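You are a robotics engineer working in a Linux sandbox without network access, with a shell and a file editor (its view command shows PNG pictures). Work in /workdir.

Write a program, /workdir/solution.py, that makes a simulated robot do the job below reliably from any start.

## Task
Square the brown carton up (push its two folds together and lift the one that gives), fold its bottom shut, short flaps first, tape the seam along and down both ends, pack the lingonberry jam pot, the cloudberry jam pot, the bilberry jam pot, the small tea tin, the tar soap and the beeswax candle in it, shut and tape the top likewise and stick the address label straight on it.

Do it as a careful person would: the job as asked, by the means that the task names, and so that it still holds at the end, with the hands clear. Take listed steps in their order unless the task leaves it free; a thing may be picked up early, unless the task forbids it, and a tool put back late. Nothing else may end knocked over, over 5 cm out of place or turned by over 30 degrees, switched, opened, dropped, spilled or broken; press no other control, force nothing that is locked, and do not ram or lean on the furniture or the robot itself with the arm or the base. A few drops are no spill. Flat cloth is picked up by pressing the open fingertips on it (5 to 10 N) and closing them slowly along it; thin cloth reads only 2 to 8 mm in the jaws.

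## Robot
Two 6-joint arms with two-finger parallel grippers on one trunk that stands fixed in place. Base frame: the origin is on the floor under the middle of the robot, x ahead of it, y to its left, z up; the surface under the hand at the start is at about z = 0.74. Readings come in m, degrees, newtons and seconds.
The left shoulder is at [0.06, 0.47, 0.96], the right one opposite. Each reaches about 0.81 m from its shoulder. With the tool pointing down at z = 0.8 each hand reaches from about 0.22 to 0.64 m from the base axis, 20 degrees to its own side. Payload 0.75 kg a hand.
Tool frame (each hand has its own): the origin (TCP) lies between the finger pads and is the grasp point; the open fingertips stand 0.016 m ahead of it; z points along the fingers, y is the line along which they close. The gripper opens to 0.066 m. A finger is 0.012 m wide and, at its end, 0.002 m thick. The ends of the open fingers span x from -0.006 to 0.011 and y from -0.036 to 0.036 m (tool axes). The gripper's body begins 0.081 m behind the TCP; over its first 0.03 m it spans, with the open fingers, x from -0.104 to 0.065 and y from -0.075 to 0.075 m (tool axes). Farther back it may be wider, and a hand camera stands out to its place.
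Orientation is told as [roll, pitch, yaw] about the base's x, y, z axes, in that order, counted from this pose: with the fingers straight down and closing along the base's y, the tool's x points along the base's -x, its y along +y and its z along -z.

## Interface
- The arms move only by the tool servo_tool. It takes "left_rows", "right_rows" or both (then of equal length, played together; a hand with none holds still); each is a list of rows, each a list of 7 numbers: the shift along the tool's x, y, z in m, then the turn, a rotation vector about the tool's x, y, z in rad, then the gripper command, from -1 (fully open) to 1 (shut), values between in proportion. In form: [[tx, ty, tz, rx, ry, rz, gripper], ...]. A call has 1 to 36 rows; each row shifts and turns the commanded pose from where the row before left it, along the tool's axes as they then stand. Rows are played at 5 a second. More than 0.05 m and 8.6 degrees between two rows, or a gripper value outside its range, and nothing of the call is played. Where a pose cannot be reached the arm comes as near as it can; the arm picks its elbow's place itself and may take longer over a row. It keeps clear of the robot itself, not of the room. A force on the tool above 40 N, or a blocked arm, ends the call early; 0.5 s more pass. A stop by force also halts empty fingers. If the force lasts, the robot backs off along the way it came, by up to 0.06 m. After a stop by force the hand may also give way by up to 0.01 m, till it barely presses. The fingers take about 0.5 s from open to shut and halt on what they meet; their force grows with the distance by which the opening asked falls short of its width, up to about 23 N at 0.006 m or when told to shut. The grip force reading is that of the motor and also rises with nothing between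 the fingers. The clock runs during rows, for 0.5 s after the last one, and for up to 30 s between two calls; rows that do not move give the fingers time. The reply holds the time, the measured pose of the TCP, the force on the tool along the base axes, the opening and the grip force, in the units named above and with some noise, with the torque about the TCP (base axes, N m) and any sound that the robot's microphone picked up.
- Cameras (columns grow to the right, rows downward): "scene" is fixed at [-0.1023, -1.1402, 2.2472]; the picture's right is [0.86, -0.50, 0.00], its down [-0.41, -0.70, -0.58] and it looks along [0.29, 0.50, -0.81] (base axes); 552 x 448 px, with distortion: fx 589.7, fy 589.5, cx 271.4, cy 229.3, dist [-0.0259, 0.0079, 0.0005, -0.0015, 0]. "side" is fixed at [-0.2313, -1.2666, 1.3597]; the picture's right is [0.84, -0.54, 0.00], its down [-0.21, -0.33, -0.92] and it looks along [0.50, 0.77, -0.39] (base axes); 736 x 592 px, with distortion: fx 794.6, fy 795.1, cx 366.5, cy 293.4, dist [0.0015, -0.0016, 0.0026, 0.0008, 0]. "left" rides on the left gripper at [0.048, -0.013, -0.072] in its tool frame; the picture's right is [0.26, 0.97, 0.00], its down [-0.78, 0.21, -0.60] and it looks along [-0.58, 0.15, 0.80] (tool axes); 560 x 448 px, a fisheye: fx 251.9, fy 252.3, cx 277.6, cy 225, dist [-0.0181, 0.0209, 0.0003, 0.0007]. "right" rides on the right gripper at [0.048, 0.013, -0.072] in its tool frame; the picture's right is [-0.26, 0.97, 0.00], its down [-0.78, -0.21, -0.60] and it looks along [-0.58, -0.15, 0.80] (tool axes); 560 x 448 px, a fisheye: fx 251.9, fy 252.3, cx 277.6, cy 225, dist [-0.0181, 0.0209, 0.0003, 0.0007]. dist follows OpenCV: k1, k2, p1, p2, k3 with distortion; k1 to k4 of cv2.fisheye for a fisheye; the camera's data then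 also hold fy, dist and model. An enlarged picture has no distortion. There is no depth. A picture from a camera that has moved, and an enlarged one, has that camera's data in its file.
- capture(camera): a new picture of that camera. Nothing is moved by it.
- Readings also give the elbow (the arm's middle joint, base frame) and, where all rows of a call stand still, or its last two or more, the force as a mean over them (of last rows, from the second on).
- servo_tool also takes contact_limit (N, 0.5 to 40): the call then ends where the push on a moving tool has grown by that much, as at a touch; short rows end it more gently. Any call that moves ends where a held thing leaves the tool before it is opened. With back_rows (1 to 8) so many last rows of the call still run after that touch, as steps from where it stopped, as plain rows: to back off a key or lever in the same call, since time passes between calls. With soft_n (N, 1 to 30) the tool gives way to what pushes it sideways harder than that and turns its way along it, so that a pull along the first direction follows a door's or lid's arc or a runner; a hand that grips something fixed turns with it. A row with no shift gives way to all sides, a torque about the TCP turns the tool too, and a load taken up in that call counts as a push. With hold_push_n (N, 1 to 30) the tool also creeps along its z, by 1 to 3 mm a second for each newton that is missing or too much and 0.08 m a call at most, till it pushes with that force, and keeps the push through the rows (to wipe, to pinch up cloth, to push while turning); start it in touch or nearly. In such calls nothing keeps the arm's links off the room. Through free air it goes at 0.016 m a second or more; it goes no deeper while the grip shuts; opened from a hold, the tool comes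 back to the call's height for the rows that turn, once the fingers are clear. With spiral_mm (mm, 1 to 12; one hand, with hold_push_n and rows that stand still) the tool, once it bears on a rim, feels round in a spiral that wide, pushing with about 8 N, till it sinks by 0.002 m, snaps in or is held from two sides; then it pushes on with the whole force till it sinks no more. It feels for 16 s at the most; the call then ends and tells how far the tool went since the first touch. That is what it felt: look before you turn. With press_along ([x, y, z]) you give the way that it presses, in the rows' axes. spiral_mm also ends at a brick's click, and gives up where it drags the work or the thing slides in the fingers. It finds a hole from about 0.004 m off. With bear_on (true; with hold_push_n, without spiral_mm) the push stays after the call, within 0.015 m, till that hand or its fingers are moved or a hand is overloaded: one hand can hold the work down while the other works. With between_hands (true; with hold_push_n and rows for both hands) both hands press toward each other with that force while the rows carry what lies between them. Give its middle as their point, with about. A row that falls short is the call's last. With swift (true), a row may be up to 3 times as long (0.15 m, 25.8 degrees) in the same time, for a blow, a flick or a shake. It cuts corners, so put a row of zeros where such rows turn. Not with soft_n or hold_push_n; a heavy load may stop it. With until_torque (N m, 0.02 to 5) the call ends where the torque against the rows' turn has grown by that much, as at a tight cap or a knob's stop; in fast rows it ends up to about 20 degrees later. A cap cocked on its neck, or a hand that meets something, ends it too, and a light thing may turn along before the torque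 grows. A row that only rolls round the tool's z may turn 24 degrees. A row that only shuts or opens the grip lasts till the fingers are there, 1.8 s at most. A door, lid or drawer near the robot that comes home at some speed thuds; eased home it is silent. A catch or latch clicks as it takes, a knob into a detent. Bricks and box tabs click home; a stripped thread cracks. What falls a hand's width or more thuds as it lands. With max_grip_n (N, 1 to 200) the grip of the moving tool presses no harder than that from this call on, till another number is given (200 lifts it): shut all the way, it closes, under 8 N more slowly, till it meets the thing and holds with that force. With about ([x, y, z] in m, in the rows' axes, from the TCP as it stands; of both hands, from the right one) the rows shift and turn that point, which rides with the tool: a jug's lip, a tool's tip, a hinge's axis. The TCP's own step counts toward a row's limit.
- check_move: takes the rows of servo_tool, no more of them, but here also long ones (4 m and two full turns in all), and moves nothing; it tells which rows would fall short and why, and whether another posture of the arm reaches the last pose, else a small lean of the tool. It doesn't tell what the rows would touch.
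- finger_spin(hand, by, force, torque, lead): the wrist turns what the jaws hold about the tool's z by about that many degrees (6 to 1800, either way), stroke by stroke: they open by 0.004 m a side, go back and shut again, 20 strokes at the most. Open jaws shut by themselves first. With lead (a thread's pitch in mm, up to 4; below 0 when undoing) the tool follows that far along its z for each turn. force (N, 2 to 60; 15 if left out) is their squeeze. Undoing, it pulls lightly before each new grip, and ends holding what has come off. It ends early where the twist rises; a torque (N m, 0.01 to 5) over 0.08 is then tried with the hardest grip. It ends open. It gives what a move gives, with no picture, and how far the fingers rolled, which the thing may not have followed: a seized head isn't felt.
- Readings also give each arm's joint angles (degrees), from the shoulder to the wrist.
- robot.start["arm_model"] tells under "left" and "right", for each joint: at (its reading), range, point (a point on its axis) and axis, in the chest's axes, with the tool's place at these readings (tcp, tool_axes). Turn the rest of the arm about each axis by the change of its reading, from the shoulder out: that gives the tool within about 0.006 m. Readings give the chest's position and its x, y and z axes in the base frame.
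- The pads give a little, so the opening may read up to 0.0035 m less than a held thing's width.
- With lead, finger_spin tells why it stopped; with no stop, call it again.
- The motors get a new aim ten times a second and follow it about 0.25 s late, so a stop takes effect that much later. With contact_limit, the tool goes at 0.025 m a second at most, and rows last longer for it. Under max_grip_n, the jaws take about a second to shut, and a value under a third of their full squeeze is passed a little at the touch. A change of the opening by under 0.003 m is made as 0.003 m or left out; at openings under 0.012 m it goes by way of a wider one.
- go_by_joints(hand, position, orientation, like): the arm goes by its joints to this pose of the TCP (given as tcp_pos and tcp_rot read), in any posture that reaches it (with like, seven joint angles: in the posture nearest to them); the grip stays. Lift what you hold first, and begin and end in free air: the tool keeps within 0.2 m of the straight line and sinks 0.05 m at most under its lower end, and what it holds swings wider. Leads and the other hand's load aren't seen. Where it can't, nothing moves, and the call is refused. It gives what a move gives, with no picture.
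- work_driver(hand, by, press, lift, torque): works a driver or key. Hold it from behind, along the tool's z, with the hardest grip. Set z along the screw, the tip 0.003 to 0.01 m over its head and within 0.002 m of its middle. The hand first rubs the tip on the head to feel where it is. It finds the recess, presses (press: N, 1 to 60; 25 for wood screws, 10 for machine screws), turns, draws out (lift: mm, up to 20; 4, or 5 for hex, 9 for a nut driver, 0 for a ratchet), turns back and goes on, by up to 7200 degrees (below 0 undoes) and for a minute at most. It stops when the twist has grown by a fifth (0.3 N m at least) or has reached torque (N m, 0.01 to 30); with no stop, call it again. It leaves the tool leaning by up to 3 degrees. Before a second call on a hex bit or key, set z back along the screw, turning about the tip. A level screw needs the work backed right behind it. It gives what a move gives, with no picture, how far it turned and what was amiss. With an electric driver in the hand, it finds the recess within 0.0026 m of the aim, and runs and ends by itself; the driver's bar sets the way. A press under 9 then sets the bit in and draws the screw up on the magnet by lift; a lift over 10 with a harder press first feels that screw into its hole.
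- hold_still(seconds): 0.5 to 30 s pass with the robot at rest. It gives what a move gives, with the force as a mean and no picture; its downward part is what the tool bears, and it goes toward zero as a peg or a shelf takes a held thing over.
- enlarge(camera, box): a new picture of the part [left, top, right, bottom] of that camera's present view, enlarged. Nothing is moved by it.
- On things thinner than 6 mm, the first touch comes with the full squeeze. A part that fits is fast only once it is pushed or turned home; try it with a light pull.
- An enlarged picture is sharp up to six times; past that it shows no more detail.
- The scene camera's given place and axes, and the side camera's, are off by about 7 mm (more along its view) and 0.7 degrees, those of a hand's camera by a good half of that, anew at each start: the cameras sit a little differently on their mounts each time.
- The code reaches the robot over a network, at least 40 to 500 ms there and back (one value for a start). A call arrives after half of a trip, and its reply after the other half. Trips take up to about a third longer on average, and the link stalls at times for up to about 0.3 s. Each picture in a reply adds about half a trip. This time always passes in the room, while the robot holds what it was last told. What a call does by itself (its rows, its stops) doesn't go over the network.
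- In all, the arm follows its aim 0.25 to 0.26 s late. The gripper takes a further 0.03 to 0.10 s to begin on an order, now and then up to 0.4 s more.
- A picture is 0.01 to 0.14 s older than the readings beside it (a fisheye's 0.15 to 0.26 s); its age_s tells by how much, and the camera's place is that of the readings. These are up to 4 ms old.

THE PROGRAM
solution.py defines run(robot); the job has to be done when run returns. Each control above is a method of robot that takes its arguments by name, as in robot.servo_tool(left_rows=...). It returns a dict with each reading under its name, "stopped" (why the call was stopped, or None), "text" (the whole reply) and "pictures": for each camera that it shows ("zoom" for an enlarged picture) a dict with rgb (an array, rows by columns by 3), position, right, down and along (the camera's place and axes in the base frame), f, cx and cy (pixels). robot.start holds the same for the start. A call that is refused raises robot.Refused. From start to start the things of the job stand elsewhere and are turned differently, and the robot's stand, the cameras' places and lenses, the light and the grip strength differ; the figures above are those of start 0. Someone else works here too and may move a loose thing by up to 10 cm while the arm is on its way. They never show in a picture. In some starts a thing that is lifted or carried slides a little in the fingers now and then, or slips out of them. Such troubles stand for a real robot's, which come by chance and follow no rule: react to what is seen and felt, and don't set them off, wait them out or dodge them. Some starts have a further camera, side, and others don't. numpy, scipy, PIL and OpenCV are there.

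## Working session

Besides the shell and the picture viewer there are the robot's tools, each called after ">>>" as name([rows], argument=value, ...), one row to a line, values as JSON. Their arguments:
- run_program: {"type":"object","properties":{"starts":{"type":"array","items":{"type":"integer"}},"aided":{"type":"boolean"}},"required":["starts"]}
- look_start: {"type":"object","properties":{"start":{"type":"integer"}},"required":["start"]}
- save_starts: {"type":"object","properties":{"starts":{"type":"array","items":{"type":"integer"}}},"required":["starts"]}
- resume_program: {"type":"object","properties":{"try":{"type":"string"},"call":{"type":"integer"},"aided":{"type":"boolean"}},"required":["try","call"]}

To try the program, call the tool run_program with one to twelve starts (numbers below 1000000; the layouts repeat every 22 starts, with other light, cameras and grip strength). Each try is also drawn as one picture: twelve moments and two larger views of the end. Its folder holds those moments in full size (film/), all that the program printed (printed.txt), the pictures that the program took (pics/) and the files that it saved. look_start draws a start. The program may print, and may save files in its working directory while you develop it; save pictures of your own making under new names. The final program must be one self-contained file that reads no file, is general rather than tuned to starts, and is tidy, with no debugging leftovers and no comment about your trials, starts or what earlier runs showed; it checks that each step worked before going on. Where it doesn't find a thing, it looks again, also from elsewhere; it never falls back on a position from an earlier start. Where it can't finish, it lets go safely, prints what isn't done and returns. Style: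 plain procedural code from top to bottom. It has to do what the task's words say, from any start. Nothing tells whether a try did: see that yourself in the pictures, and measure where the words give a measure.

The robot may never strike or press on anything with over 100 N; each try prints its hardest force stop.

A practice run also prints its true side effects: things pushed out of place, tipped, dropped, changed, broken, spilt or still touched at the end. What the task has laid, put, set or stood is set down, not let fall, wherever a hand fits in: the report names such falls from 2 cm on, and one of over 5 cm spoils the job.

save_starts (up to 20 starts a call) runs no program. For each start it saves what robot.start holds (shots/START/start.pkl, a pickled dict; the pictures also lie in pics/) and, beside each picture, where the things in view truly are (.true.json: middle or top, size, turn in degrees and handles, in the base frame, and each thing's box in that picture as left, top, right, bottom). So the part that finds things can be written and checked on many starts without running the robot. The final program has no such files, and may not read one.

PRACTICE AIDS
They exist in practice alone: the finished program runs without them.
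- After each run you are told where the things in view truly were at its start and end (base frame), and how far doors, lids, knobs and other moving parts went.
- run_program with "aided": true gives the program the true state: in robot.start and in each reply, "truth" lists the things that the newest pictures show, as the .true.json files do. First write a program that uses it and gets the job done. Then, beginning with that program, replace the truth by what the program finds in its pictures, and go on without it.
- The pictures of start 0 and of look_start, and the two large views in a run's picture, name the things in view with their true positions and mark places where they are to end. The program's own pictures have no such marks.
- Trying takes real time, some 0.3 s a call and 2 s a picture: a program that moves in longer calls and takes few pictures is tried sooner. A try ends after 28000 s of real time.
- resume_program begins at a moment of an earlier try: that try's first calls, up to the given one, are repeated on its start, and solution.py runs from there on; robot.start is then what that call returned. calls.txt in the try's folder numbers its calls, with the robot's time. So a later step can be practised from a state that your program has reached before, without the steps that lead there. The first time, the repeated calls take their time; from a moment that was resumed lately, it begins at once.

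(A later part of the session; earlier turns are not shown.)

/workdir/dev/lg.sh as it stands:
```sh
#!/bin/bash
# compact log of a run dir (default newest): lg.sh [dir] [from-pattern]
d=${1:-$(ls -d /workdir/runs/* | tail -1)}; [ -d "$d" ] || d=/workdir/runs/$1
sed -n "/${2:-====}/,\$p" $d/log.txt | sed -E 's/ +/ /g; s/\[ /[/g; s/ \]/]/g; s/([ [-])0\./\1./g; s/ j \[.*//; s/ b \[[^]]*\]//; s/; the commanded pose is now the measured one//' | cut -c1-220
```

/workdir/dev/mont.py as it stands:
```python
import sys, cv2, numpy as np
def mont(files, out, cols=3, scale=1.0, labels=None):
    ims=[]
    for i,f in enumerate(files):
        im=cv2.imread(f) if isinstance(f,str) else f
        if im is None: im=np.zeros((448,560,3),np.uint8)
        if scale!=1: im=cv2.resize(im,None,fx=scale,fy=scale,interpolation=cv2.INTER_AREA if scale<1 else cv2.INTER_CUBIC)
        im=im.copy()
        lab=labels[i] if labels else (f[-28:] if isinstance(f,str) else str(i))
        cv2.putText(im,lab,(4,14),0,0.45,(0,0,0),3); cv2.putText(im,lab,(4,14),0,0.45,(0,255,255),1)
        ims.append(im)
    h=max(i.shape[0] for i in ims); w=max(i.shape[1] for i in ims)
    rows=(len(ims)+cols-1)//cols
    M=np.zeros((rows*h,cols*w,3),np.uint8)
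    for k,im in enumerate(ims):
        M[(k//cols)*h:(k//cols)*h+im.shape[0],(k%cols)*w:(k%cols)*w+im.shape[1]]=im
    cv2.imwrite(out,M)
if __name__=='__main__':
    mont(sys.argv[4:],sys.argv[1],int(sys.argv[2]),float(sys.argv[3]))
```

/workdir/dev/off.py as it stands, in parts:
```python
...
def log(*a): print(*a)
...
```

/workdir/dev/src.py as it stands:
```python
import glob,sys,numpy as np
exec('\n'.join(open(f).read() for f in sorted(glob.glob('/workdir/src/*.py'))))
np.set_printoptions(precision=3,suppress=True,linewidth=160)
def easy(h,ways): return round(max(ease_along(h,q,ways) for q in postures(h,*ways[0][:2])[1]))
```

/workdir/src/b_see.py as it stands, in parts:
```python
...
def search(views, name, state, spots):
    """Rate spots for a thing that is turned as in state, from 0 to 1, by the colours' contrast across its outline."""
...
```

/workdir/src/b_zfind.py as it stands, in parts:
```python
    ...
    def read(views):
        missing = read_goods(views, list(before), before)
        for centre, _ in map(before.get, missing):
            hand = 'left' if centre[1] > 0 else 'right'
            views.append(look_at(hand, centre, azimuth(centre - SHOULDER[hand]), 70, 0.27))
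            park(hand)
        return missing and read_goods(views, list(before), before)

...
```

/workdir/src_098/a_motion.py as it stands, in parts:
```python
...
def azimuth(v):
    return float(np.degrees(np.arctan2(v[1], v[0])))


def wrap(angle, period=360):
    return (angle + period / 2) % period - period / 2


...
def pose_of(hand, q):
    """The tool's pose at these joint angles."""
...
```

```bash
cd /workdir; bash dev/lg.sh 100_start84 '==== *clear' | head -48 | tail -22| cut -c1-170; sed -n '/^\[5[89]\]\|^\[6[0-4]\]/p' runs/100_start84/log.txt | cut -c1-260; echo; bash dev/lg.sh 100_start78 '==== *clear' | egrep -n "good tar|ERR find_good tar|TILT|nudge|====|supports|gap (2[4-9]|3[0-9])$" | cut -c1-170 | head -70
```

```text
[52] t107 shift_good:1186 r p [.447 -.666 .786] e [0 1 4] [1 0 0] F [1 -1 3] gap 41
[53] t108 back_off:1131 r p [.447 -.666 .785] e [0 1 2] [0 0 0] F [2 -2 1] gap 66
[54] t110 back_off:1132 r p [.432 -.682 .861] e [-4 6 -8] [2 1 0] F [1 1 -6] gap 66
 good beeswax candle [.448 -.663 60.] .87
 ERR find_good bees +1,-1 cpu 0
[56] t112 back_off:1134 r p [.426 -.703 .938] e [0 2 -9] [2 1 0] F [1 0 -6] gap 66
[57] t115 T park:1122 r p [.363 -.471 1.054] e [3 -1 -6] [0 1 0] F [8 1 2] gap 66
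[58] t117 T pick_up:1143 l p [.534 .124 .926] e [-2 3 -10] [1 1 0] F [-13 9 -1] gap 66
[59] t118 pick_up:1144 l p [.54 .118 .852] e [-1 4 -4] [0 1 0] F [1 0 3] gap 66
 good tar soap [.544 .108 63.697] .91
 ERR find_good tar -3,+1,-.3 cpu 0
[61] t120 pick_up:1151 l p [.542 .114 .801] e [0 4 -6] [0 1 1] F [1 0 4] gap 66
[62] t122 pick_up:1153 l p [.548 .107 .772] e [4 -1 5] [-1 -1 1] F [4 -3 8] gap 66
[63] t124 pick_up:1154 l p [.543 .106 .764] e [-1 -2 -2] [0 0 0] F [-8 5 4] gap 26
[64] t126 carry:1164 l p [.541 .108 .877] e [-6 0 -14] [2 2 -1] F [2 -1 -5] gap 26
[65] t130 carry:1166 l p [.567 .366 .801] e [0 -1 18] [-1 -1 0] F [1 -1 3] gap 25
[66] t132 shift_good:1186 l p [.567 .366 .767] e [0 -1 4] [-1 -1 0] F [0 0 6] gap 25
[67] t134 back_off:1131 l p [.567 .366 .764] e [-1 -1 1] [-1 0 0] F [-5 1 1] gap 66
[68] t135 back_off:1132 l p [.562 .367 .837] e [-5 -1 -16] [0 2 0] F [4 0 -6] gap 66
 good tar soap [.581 .372 44.799] .44
 ERR find_good tar -5,-3,+0.0 TILT 90 cpu 0
[70] t137 back_off:1134 l p [.565 .367 .917] e [-2 -1 -16] [0 1 0] F [2 0 -5] gap 66
[58] t117 T pick_up:1143 l p [0.534 0.124 0.926] e [ -2   3 -10] [1 1 0] b [0 0 0] F [-13   9  -1] gap 66 j [-36  46  44   0  81 -75]
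[59] t118 pick_up:1144 l p [0.54  0.118 0.852] e [-1  4 -4] [0 1 0] b [0 0 0] F [1 0 3] gap 66 j [-36  50  50   0  70 -75]
[61] t120 pick_up:1151 l p [0.542 0.114 0.801] e [ 0  4 -6] [0 1 1] b [0 0 0] F [1 0 4] gap 66 j [-36  55  51  -1  64 -74]
[62] t122 pick_up:1153 l p [0.548 0.107 0.772] e [ 4 -1  5] [-1 -1  1] b [ 0 -3  5] F [ 4 -3  8] gap 66 j [-37  59  50   0  60 -74]
[63] t124 pick_up:1154 l p [0.543 0.106 0.764] e [-1 -2 -2] [0 0 0] b [ 0 -3  5] F [-8  5  4] gap 26 j [-37  60  50   0  60 -74]
[64] t126 carry:1164 l p [0.541 0.108 0.877] e [ -6   0 -14] [ 2  2 -1] b [ 0 -3 17] F [ 2 -1 -5] gap 26 j [-37  54  39   0  80 -75]

1:==== clear_work_area 29 t33 23:06:30
19: good tar soap [.533 .144 31.799] .92
20: ERR find_good tar -1,+0,-.2 cpu 0
23:[48] t93 pick_up:1154 l p [.531 .146 .757] e [-2 2 -4] [1 1 0] F [-5 3 4] gap 25
24:[49] t95 carry:1164 l p [.53 .147 .871] e [-1 4 -15] [2 2 0] F [2 -1 -7] gap 25
25:[50] t100 carry:1166 l p [.445 .351 .798] e [2 -2 16] [-1 -1 -1] F [1 -1 3] gap 25
26:[51] t101 shift_good:1186 l p [.442 .353 .764] e [0 1 3] [0 0 0] F [1 0 2] gap 25
29: good tar soap [.457 .325 -75.84] .47
30: ERR find_good tar -4,+14,+2.0 TILT 90 cpu 0
47: supports {'tar so': .49, 'lingon': .91, 'cloudb': .84, 'bilber': .92, 'small ': .89, 'beeswa': .89}
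50: supports {'tar so': .51, 'lingon': .92, 'cloudb': .82, 'bilber': .91, 'small ': .91, 'beeswa': .91}
51: ERR find_goods tar +4,+3,-4.5 TILT 90 | ling +0,-1 | clou -2,+1 | bilb -1,+0 | smal +1,+1 | bees -1,+1 cpu 22
82:==== square_up 112 t213 23:09:49
204:==== stand_up 224 t385 23:12:58
219:==== shut_flaps 239 t419 23:13:45
274:==== tape_seam 288 t536 23:16:12
455:==== turn_over 418 t735 23:21:16
502:==== pack 447 t795 23:22:28
622: good tar soap [.442 .321 -77.211] .48
623: ERR find_good tar +4,+3,-4.5 TILT 90 cpu 0
640: supports {'tar so': .5, 'beeswa': .9}
641: ERR find_goods tar +3,+3,-9.4 TILT 90 | bees -1,+0 cpu 14
644: good tar soap [.454 .327 -75.816] .44
645: ERR find_good tar +3,+3,-9.4 TILT 90 cpu 0
662: supports {'tar so': .47, 'beeswa': .89}
665: supports {'tar so': .47, 'beeswa': .91}
681: supports {'tar so': .53, 'beeswa': .91}
682: ERR find_goods tar +3,+2,-8.2 TILT 90 | bees -1,-0 cpu 56
685: good tar soap [.441 .322 -77.251] .49
686: ERR find_good tar +3,+2,-8.2 TILT 90 cpu 0
703: supports {'tar so': .5, 'beeswa': .91}
706: supports {'tar so': .5, 'beeswa': .92}
722: supports {'tar so': .52, 'beeswa': .9}
723: ERR find_goods tar +4,+1,-7.0 TILT 90 | bees -1,-0 cpu 65
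726: good tar soap [.441 .323 -77.496] .48
727: ERR find_good tar +4,+1,-7.0 TILT 90 cpu 0
744: supports {'tar so': .52, 'beeswa': .88}
745: ERR find_goods tar +1,+4,-6.0 TILT 90 | bees -1,+0 cpu 16
748: good tar soap [.455 .327 -75.959] .45
749: ERR find_good tar +1,+4,-6.0 TILT 90 cpu 0
766: supports {'tar so': .53, 'beeswa': .88}
767: ERR find_goods tar +3,+3,-9.0 TILT 90 | bees -1,-0 cpu 14
770: good tar soap [.442 .323 -77.298] .46
771: ERR find_good tar +3,+3,-9.0 TILT 90 cpu 0
788: supports {'tar so': .48, 'beeswa': .9}
791: supports {'tar so': .48, 'beeswa': .91}
807: supports {'tar so': .52, 'beeswa': .91}
808: ERR find_goods tar +3,+2,-8.1 TILT 90 | bees -1,-0 cpu 70
811: good tar soap [.441 .323 -77.122] .45
812: ERR find_good tar +3,+2,-8.1 TILT 90 cpu 0
829: supports {'tar so': .49, 'beeswa': .89}
832: supports {'tar so': .51, 'beeswa': .91}
833: ERR find_goods tar +3,+1,-6.1 TILT 90 | bees -1,-0 cpu 28
836: good tar soap [.442 .322 -77.624] .48
837: ERR find_good tar +3,+1,-6.1 TILT 90 cpu 0
854: supports {'tar so': .5, 'beeswa': .91}
857: supports {'tar so': .48, 'beeswa': .92}
873: supports {'tar so': .51, 'beeswa': .91}
874: ERR find_goods tar +3,+1,-8.3 TILT 90 | bees -1,-0 cpu 61
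877: good tar soap [.441 .322 -77.158] .45
878: ERR find_good tar +3,+1,-8.3 TILT 90 cpu 0
895: supports {'tar so': .45, 'beeswa': .91}
898: supports {'tar so': .46, 'beeswa': .93}
914: supports {'tar so': .51, 'beeswa': .93}
915: ERR find_goods tar +3,+1,-7.3 TILT 90 | bees -1,-0 cpu 66
918: good tar soap [.442 .322 -77.523] .48
919: ERR find_good tar +3,+1,-7.3 TILT 90 cpu 0
936: supports {'tar so': .5, 'beeswa': .88}
937: ERR find_goods tar +2,+2,+3.0 TILT 90 | bees -0,-1 cpu 14
939:==== end 1034 t1896 23:44:57
```

```bash
cd /workdir; ls runs/100_start84/p*.png | sed -n 14,22p; sed -n 95,200p src/b_see.py
```

```text
runs/100_start84/p032_clear_work_area_left.png
runs/100_start84/p041_clear_work_area_left.png
runs/100_start84/p046_clear_work_area_right.png
runs/100_start84/p055_clear_work_area_right.png
runs/100_start84/p060_clear_work_area_left.png
runs/100_start84/p069_clear_work_area_left.png
runs/100_start84/p072_clear_work_area_left.png
runs/100_start84/p074_clear_work_area_left.png
runs/100_start84/p076_clear_work_area_left.png
    view = dict(picture, hand=hand, q=joints(hand), read=(eye, axes), eye=eye, axes=axes, effects=offset_effects(hand, joints(hand), eye))
    rows, columns = np.indices(picture['rgb'].shape[:2])
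    free = ((np.hypot(columns - view['cx'], rows - view['cy']) < 1.1 * view['f']) & (rows < 405)).astype(np.uint8)
    p, R = read_tool(hand)
    for side in (-1, 1):
        corners = project(view, p + ((FINGER + gap(hand) / 2 * Y) * (1, side, 1)) @ R.T)
        cv2.fillConvexPoly(free, cv2.convexHull(corners.astype(np.int32)), 0)
    view['free'] = cv2.erode(free, np.ones((13, 13)), borderValue=0).astype(np.float32)
    sort_colours(view)
    place_camera(view, S['offsets'][hand])
    return view


# ---------------------------------------------------------------- shapes
# A thing's state is its x, y and azimuth, and for the carton also the angles of its walls and flaps.

def arc(centre, radius, first, last, count):
    angles = np.radians(np.linspace(first, last, count))
    return centre + radius * np.c_[np.cos(angles), np.sin(angles), 0 * angles]


def cuboid_faces(centre, az, length, width, height):
    e, f = axes_of(az)
    foot = centre + np.outer((1, -1, -1, 1), length * e) + np.outer((1, 1, -1, -1), width * f)
    return [foot + height * Z] + [np.array([foot[k], foot[k - 1], foot[k - 1] + height * Z, foot[k] + height * Z]) for k in range(4)]


def can_faces(centre, radius, height, eye):
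    """An upright cylinder's top and the part of its side that faces the eye."""
    way = (eye - centre)[:2]
    half = math.degrees(math.acos(min(0.98, radius / np.linalg.norm(way))))
    front = arc(centre, radius, azimuth(way) - half, azimuth(way) + half, 9)
    return [arc(centre + height * Z, radius, 0, 342, 20), np.r_[front, front[::-1] + height * Z]]


def carton_faces(middle, e, f, wall_angle, flaps):
    """The walls and flaps of a tube along e x f. Flaps are counted round from the long wall at -f, upper end first."""
    w, long = np.cross(e, f), (LONG + 0.0015) * e
    short = (SHORT + 0.0015) * (math.cos(math.radians(wall_angle)) * e + math.sin(math.radians(wall_angle)) * f)
    corners, faces = [middle - short - long, middle - short + long, middle + short + long, middle + short - long], []
    for k in range(4):
        a, b, hinge = corners[k], corners[(k + 1) % 4], (0.048, 0.044)[k % 2] * w
        along = unit(b - a)
        faces.append(np.array([a - hinge, b - hinge, b + hinge, a + hinge]))
        for end, angle in ((1, math.radians(flaps[k])), (-1, math.radians(flaps[k + 4]))):
            out = FLAP * (math.cos(angle) * end * w + math.sin(angle) * np.cross(w, along))
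            p, q = (a + 0.004 * along + end * hinge, b - 0.004 * along + end * hinge)[::end]
            faces.append(np.array([p, q, q + out, p + out]))
    return faces


def shape(name, state, eye):
    """A thing's faces, each with its colour."""
    c, az = vec(state[0], state[1], TABLE), state[2]
    e, f = axes_of(az)
    if name == 'flat':
        return [('carton', cuboid_faces(c + along * e, az, length, width, height)[0])
                for along, length, width, height in ((-0.03, 0.075, 0.1235, 0.0075), (0.1506, 0.105, 0.1258, 0.0113))]
    if name == 'carton':
        return [('carton', face) for face in carton_faces(c + 0.003 * Z + SHORT * sloping(e, state[3]), e, Z, state[3], [0] * 8)]
    if name == 'box':
        flaps = [*state[4:8]] + [0 if S['crease'] == HIGH else 90] * 4
        return [('carton', face) for face in carton_faces(c + (S['crease'] - 0.048) * Z, e, f, state[3], flaps)]
    if name == 'gun':
        roll = c + 0.036 * e + 0.008 * f + 0.005 * Z
        reds = [arc(roll + 0.047 * Z, 0.036, 0, 342, 20), *cuboid_faces(c - 0.088 * e - 0.018 * f + 0.013 * Z, az, 0.063, 0.01, 0.027)]
        return [('orange', face) for face in can_faces(roll, 0.0555, 0.047, eye)] + [('red', face) for face in reds]
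    if name in ('label', 'stuck'):
        return [('white', cuboid_faces(c, az, LABEL_END + 0.0018, 0.0395, LABEL_HEIGHT if name == 'label' else LOW)[0])]
    if name == 'sheet':
        return [('white', c + 0.003 * Z + np.outer((1, -1, -1, 1), 0.21 * f) + np.outer((0, 0, 1, 1), 0.297 * sloping(e, 60)))]
    if name == SOAP:
        return [('card', face) for face in cuboid_faces(c, az, 0.033, 0.022, 0.026)]
    height, width, colour = GOODS[name.removeprefix('lying ')]
    colour = 'yellow' if colour == 'yellow' else 'can'
    if name in CANS:
        return [(colour, face) for face in can_faces(c + 0.002 * Z, width / 2, height - 0.0035, eye)]
    middle, T = c + width / 2 * Z, np.c_[Z, f, e if (eye - c) @ e > 0 else -e]
    return [(colour, middle + face @ T.T) for face in can_faces(-height / 2 * Z, width / 2, height, (eye - middle) @ T)]


def hidden(points, faces, eye):
    """Which points lie behind one of the four-cornered faces."""
    rays, behind = points - eye, np.zeros(len(points), bool)
    for corner, second, _, last in (face for face in faces if len(face) == 4):
        sides = np.array([second - corner, last - corner])
        normal, lengths = np.cross(*sides), np.linalg.norm(sides, axis=1)
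        share = (corner - eye) @ normal / (rays @ normal + 1e-12)
        within = np.abs((eye + share[:, None] * rays - corner) @ sides.T / lengths - lengths / 2) < lengths / 2 + 0.002
        behind |= within.all(axis=1) & (share > 0) & ((1 - share) * np.linalg.norm(rays, axis=1) > 0.006)
    return behind


def edge_points(view, name, state):
    """Points on a thing's edges that no face of its own hides, each with the way out of its face in the picture."""
    colours, faces = zip(*shape(name, state, view['eye']))
    corners, sizes = np.concatenate(faces), [len(face) for face in faces]
    following = np.concatenate([start + np.roll(np.arange(n), -1) for start, n in zip(np.cumsum([0] + sizes), sizes)])
    counts = np.ceil(np.linalg.norm(corners[following] - corners, axis=1) / 0.009 + 1e-6).astype(int)
    first = np.repeat(np.arange(len(corners)), counts)
    share = ((np.concatenate([np.arange(n) for n in counts]) + 0.5) / counts[first])[:, None]
    way, face = corners[following[first]] - corners[first], np.repeat(np.arange(len(faces)), sizes)[first]
    points = corners[first] + share * way
    uv = project(view, points)
    normal = (project(view, points + 0.01 * way) - uv)[:, ::-1] * (1, -1)
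    covered, breadth = np.zeros(view['free'].shape, np.float32), np.zeros(len(faces))
```

```bash
cd /workdir; python3 dev/mont.py v/a.png 2 1 runs/100_start84/p060_clear_work_area_left.png runs/100_start84/p069_clear_work_area_left.png runs/100_start78/p045_clear_work_area_left.png runs/100_start78/p054_clear_work_area_left.png; bash dev/lg.sh 100_start78 '==== *clear' | sed -n 17,24p; echo; for d in runs/09[2-9]_start*/log.txt runs/100*/log.txt; do grep -A4 "ERR find_good tar" $d | grep -A3 "pick_up" | grep "pick_up" | sed -E 's/.*\[([0-9]+)\] t.* ([lr]) p \[([^]]*)\] e \[([^]]*)\].*gap ([0-9]+).*/\2 \3 | \4 | \5/' | awk -v d=$(basename $(dirname $d)) '{a[NR%3]=$0} NR%3==0{print d, a[2], "  =>  ", a[0]}'; done | sed -E 's/ +/ /g; s/ 0\./ ./g' | awk '{print}' | head -70
```

```text
[43] t86 T pick_up:1143 l p [.506 .143 .921] e [-4 4 -9] [1 1 0] F [-9 8 -1] gap 66
[44] t88 pick_up:1144 l p [.515 .142 .844] e [-4 1 -6] [0 1 0] F [-8 5 1] gap 66
 good tar soap [.533 .144 31.799] .92
 ERR find_good tar -1,+0,-.2 cpu 0
[46] t89 pick_up:1151 l p [.524 .144 .799] e [-5 1 -2] [0 1 0] F [1 -1 4] gap 66
[47] t91 pick_up:1153 l p [.531 .146 .758] e [-2 2 -3] [0 1 0] F [-4 0 4] gap 66
[48] t93 pick_up:1154 l p [.531 .146 .757] e [-2 2 -4] [1 1 0] F [-5 3 4] gap 25
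[49] t95 carry:1164 l p [.53 .147 .871] e [-1 4 -15] [2 2 0] F [2 -1 -7] gap 25

092_start0 l .326 .107 .762 | 0 1 -1 | 66 => l .326 .107 .761 | 0 0 -2 | 45
092_start0 r .417 .062 .864 | -4 -4 -11 | 66 => l .524 .146 .798 | -3 1 -5 | 66
092_start0 l .526 .146 .76 | -1 1 -3 | 43 => r .357 -0.025 .801 | -3 -7 -7 | 66
092_start15 l .532 .017 .76 | 1 3 0 | 66 => l .532 .015 .76 | 1 0 0 | 45
092_start2 l .396 .161 .76 | -2 2 -1 | 66 => l .397 .16 .76 | -1 1 -1 | 47
092_start20 l .424 .153 .762 | -1 0 -1 | 66 => l .424 .153 .762 | -1 0 -1 | 43
092_start20 l .329 .114 .879 | -1 2 -2 | 66 => l .39 .223 .801 | -2 2 -2 | 66
092_start20 l .392 .222 .761 | 0 1 -2 | 43 => r .352 -0.022 .801 | -4 -6 -8 | 66
092_start3 r .611 -0.187 .77 | 1 -3 0 | 66 => r .612 -0.187 .77 | 2 -2 0 | 43
092_start5 r .443 -0.052 .757 | 1 -1 -1 | 66 => r .442 -0.05 .757 | 0 0 -1 | 44
093_start24 l .395 .161 .758 | -2 1 -3 | 66 => l .394 .16 .757 | -3 1 -4 | 47
093_start26 r .314 .083 .758 | -3 -1 -1 | 66 => r .315 .083 .758 | -2 -1 -1 | 44
093_start28 l .5 .158 .763 | -1 0 0 | 66 => l .5 .158 .762 | -1 1 -1 | 45
093_start28 r .307 .075 .86 | -4 -5 -9 | 66 => l .358 .277 .802 | -1 1 -1 | 66
093_start28 l .36 .277 .762 | 0 1 -1 | 43 => r .355 -0.013 .806 | -2 -1 -3 | 66
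093_start29 r .348 -0.148 .763 | 0 0 0 | 66 => r .348 -0.148 .762 | 0 0 -1 | 43
093_start29 r .451 -0.193 .876 | -1 0 -2 | 66 => r .603 -0.503 .804 | -5 -2 -5 | 66
093_start30 r .381 .002 .764 | 0 0 1 | 66 => r .381 .001 .762 | 0 -1 -1 | 48
093_start30 r .479 -0.024 .874 | -3 0 -5 | 66 => r .301 -0.678 .806 | 0 2 -2 | 66
093_start32 r .348 -0.127 .762 | -1 0 -1 | 66 => r .348 -0.128 .762 | -1 0 -1 | 43
093_start32 r .24 -0.626 .77 | 0 0 0 | 66 => r .239 -0.626 .769 | -1 0 -1 | 43
093_start37 l .531 .016 .763 | 0 0 0 | 66 => l .531 .014 .763 | 1 -2 0 | 45
093_start37 r .338 -0.008 .873 | -1 -2 -3 | 66 => l .612 .164 .788 | -6 4 -11 | 66
093_start37 l .624 .153 .757 | 0 2 -2 | 43 => r .354 -0.021 .803 | -5 -4 -6 | 66
093_start40 l .543 .109 .763 | -4 2 -4 | 66 => l .544 .107 .763 | -2 0 -4 | 45
094_start23 r .371 .078 .757 | 0 -2 -3 | 66 => r .372 .08 .758 | 1 1 -1 | 44
094_start23 r .469 .032 .861 | -3 -2 -14 | 66 => r .453 -0.804 .8 | -1 3 -3 | 66
094_start23 r .451 -0.805 .76 | -3 1 -3 | 44 => r .395 -0.752 .922 | -2 1 -13 | 66
094_start23 r .393 -0.783 .804 | -3 5 -5 | 66 => r .391 -0.798 .767 | -4 0 -3 | 66
094_start24 l .395 .16 .758 | -1 1 -4 | 66 => l .395 .16 .757 | -1 1 -4 | 47
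094_start27 r .44 -0.055 .764 | -2 0 -1 | 66 => r .442 -0.055 .764 | 1 0 0 | 46
094_start28 l .499 .157 .763 | -1 0 0 | 66 => l .5 .157 .761 | -1 0 -2 | 45
094_start28 r .306 .075 .86 | -5 -5 -9 | 66 => l .568 .331 .796 | -4 -1 -5 | 66
094_start28 l .575 .333 .759 | -2 1 -3 | 43 => r .397 -0.01 .804 | -3 -1 -5 | 66
094_start34 l .53 .145 .76 | -4 1 -2 | 66 => l .532 .144 .76 | -2 1 -2 | 47
094_start34 r .428 .038 .864 | -4 -3 -10 | 66 => l .445 .364 .8 | -2 2 -1 | 66
094_start34 l .449 .361 .76 | -3 1 -2 | 45 => r .379 -0.023 .805 | -2 -1 -3 | 66
094_start35 r .388 -0.227 .764 | -1 -1 1 | 66 => r .388 -0.227 .763 | -1 -1 0 | 46
094_start35 r .532 -0.238 .88 | -2 -1 -4 | 66 => r .308 -0.889 .802 | -4 7 -7 | 66
094_start38 r .427 .109 .761 | -1 1 -2 | 66 => r .428 .111 .762 | -1 2 -1 | 46
094_start39 l .455 .048 .755 | -4 4 -6 | 66 => l .457 .046 .756 | -2 2 -6 | 46
094_start39 r .273 .005 .882 | -1 -1 -4 | 66 => l .526 .208 .802 | 0 0 -1 | 66
094_start39 l .525 .209 .761 | -2 1 -2 | 46 => r .36 -0.025 .802 | -5 -6 -7 | 66
094_start41 r .277 -0.003 .761 | 0 -1 -2 | 66 => r .277 -0.002 .76 | 0 -1 -3 | 43
094_start41 r .359 -0.068 .877 | -1 -1 -4 | 66 => r .292 -0.854 .806 | -4 1 -2 | 66
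094_start43 r .443 -0.042 .757 | -1 0 -2 | 66 => r .444 -0.04 .758 | 0 1 -2 | 45
094_start43 l .438 -0.081 .846 | -4 4 -11 | 66 => r .385 -0.886 .802 | -3 4 -7 | 66
095_start46 l .397 .162 .761 | 0 3 -1 | 66 => l .396 .162 .76 | 0 2 -2 | 44
095_start46 l .413 .088 .869 | -2 1 -4 | 66 => l .472 .155 .802 | -3 2 -1 | 66
095_start46 l .475 .154 .761 | 0 0 -2 | 43 => r .358 -0.02 .801 | -2 -4 -8 | 66
095_start47 r .606 -0.189 .756 | 0 -4 -2 | 65 => r .608 -0.189 .756 | 1 -4 -2 | 45
095_start47 r .337 -0.821 .839 | -2 0 -2 | 66 => r .35 -0.804 .791 | -1 1 -4 | 66
095_start47 r .361 -0.793 .758 | 0 0 0 | 43 => r .328 -0.826 .922 | 1 1 -13 | 66
095_start47 r .346 -0.804 .807 | -3 0 -2 | 66 => r .355 -0.797 .769 | 0 0 -1 | 66
095_start48 r .32 .083 .758 | -2 -2 -1 | 66 => r .321 .084 .758 | -1 -1 -1 | 45
095_start49 r .438 -0.058 .762 | -3 -3 -2 | 66 => r .44 -0.057 .762 | -1 -2 -2 | 44
095_start49 r .244 -0.093 .878 | 0 -2 -3 | 66 => r .262 -0.581 .809 | -1 1 0 | 66
095_start51 r .347 -0.149 .763 | -1 0 0 | 66 => r .346 -0.149 .762 | -1 0 -1 | 45
095_start51 r .454 -0.191 .876 | -2 0 -2 | 66 => r .61 -0.586 .799 | -2 3 -4 | 66
095_start51 r .61 -0.589 .761 | -1 0 -2 | 43 => r .331 -0.668 .928 | -2 1 -6 | 66
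095_start51 r .338 -0.697 .806 | -2 2 -2 | 66 => r .341 -0.706 .768 | -2 2 -2 | 66
095_start52 r .38 .002 .763 | -1 -1 0 | 66 => r .38 .002 .762 | -1 -1 -1 | 45
095_start52 r .481 -0.029 .871 | -3 1 -8 | 66 => r .332 -0.697 .805 | -4 3 -3 | 66
095_start56 l .531 .143 .76 | -1 0 -1 | 66 => l .532 .142 .76 | 0 -1 -1 | 46
095_start56 r .427 .039 .863 | -4 -3 -11 | 66 => l .615 .364 .794 | -5 3 -7 | 66
095_start56 l .625 .359 .759 | 0 1 -3 | 43 => r .402 -0.027 .804 | -1 0 -5 | 66
095_start60 r .425 .105 .76 | -3 -2 -3 | 66 => r .427 .108 .762 | -1 1 -1 | 45
095_start60 r .479 .049 .851 | -4 -5 -13 | 66 => r .471 -0.745 .806 | -1 3 -3 | 66
095_start62 l .543 .109 .763 | -3 2 -3 | 66 => l .543 .107 .762 | -3 1 -4 | 43
095_start62 r .44 .01 .872 | -1 -5 -8 | 66 => l .449 .395 .799 | -1 2 -2 | 66
```

View /workdir/v/a.png

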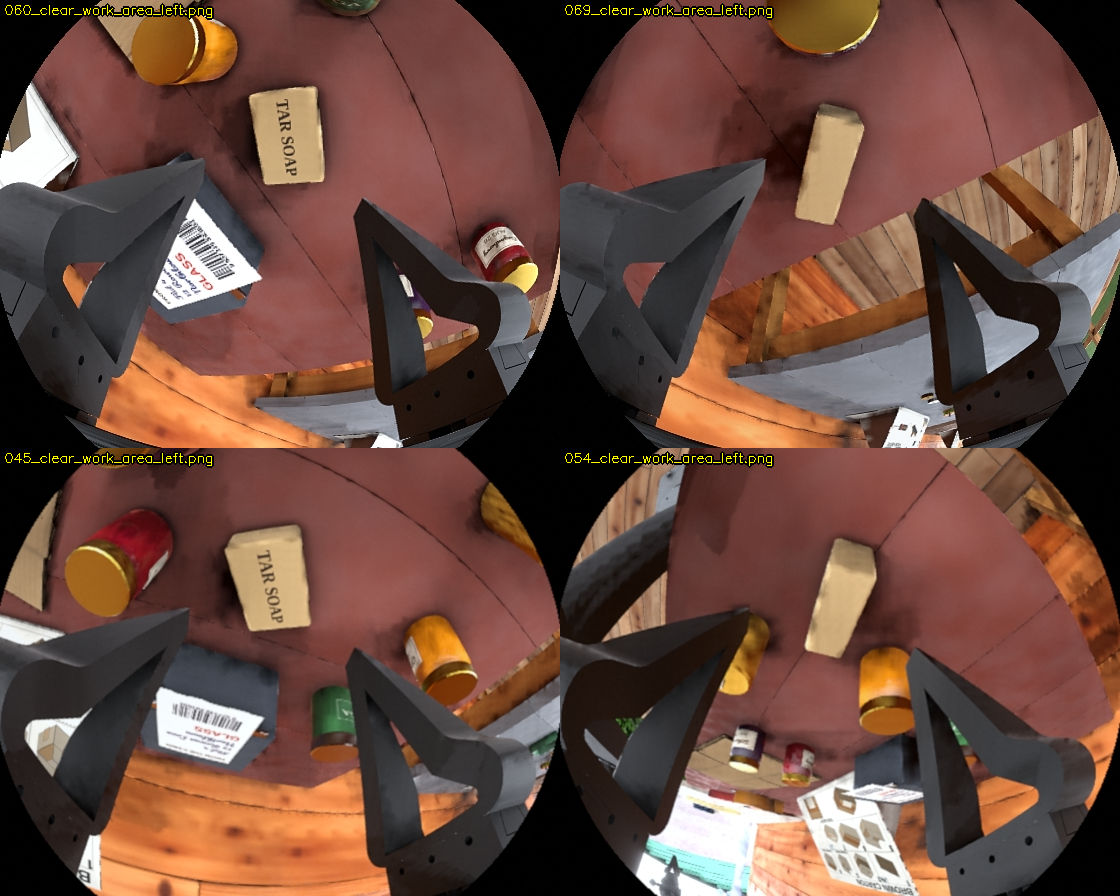

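```bash
cd /workdir; cat > dev/t17.py <<'EOF'
exec(open('/workdir/dev/off.py').read())
import re
for d in sorted(glob.glob('/workdir/runs/09[2-9]_start*')+glob.glob('/workdir/runs/100_start*')):
    if not os.path.exists(d+'/log.txt'): continue
    L=open(d+'/log.txt').read().split('\n')
    for i,l in enumerate(L):
        if 'ERR find_good tar' in l and i+3<len(L) and all('pick_up' in x for x in L[i+1:i+4]) and 'TILT' not in l:
            az=float(re.search(r'\[(.*)\]',L[i-1])[1].split()[2]); x=L[i+2]
            h='left' if ' l p ' in x else 'right'; q=np.array(re.search(r' j \[(.*)\]',x)[1].split(),float)
            p,R=pose_of(h,q); lean=np.degrees(np.arcsin(R[2,1])); askew=wrap(azimuth(R[:,1])-90-az,180); z=float(re.search(r'p \[(.*?)\]',x)[1].split()[2])
            g=int(re.search(r'gap (\d+)',L[i+3])[1])
            if abs(lean)>4 or abs(askew)>10 or g<40: print(d[-11:],h[0],'lean %.0f askew %.0f tilt %.0f z %.3f gap %d'%(lean,askew,np.degrees(np.arccos(-R[2,2])),z,g))
EOF
python3 dev/t17.py
```

```text
/092_start0 l lean 2 askew -13 tilt 2 z 0.762 gap 45
/092_start2 l lean -1 askew 19 tilt 14 z 0.760 gap 47
/092_start5 r lean 2 askew -23 tilt 46 z 0.757 gap 44
093_start24 l lean -1 askew 20 tilt 14 z 0.758 gap 47
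093_start28 l lean -2 askew 28 tilt 3 z 0.763 gap 45
093_start30 r lean -3 askew -13 tilt 4 z 0.764 gap 48
093_start37 l lean 9 askew -9 tilt 33 z 0.763 gap 45
093_start40 l lean -9 askew -28 tilt 9 z 0.763 gap 45
094_start23 r lean 1 askew -16 tilt 28 z 0.757 gap 44
094_start24 l lean -1 askew 20 tilt 14 z 0.758 gap 47
094_start27 r lean -11 askew -28 tilt 16 z 0.764 gap 46
094_start28 l lean -2 askew 27 tilt 3 z 0.763 gap 45
094_start34 l lean -1 askew -22 tilt 14 z 0.760 gap 47
094_start34 r lean -4 askew 5 tilt 33 z 0.765 gap 43
094_start35 r lean -1 askew -26 tilt 1 z 0.764 gap 46
094_start38 r lean 9 askew 30 tilt 34 z 0.761 gap 46
094_start39 l lean 2 askew 23 tilt 14 z 0.755 gap 46
094_start39 l lean 0 askew 15 tilt 1 z 0.761 gap 46
095_start46 l lean -1 askew 19 tilt 14 z 0.761 gap 44
095_start49 r lean -11 askew -28 tilt 16 z 0.762 gap 44
095_start52 r lean -3 askew -13 tilt 3 z 0.763 gap 45
095_start56 l lean -1 askew -21 tilt 14 z 0.760 gap 46
095_start60 r lean 9 askew 30 tilt 33 z 0.760 gap 45
095_start62 l lean 10 askew -27 tilt 10 z 0.763 gap 43
095_start62 r lean -4 askew 3 tilt 27 z 0.769 gap 43
095_start64 l lean -2 askew -11 tilt 3 z 0.762 gap 45
099_start66 r lean -9 askew -20 tilt 18 z 0.763 gap 46
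099_start67 r lean 1 askew -16 tilt 27 z 0.757 gap 44
099_start67 r lean -0 askew 17 tilt 4 z 0.761 gap 46
099_start68 l lean -2 askew 19 tilt 14 z 0.760 gap 46
099_start71 r lean -10 askew -27 tilt 16 z 0.764 gap 44
099_start71 r lean -2 askew -26 tilt 4 z 0.761 gap 44
099_start74 r lean -3 askew -13 tilt 3 z 0.758 gap 46
099_start78 l lean -2 askew -21 tilt 14 z 0.758 gap 45
100_start68 l lean -2 askew 20 tilt 14 z 0.760 gap 46
100_start78 l lean -1 askew -21 tilt 14 z 0.758 gap 25
100_start82 r lean 8 askew 31 tilt 33 z 0.760 gap 45
100_start83 l lean 1 askew 23 tilt 15 z 0.760 gap 45
100_start84 l lean -11 askew -27 tilt 11 z 0.772 gap 26
```

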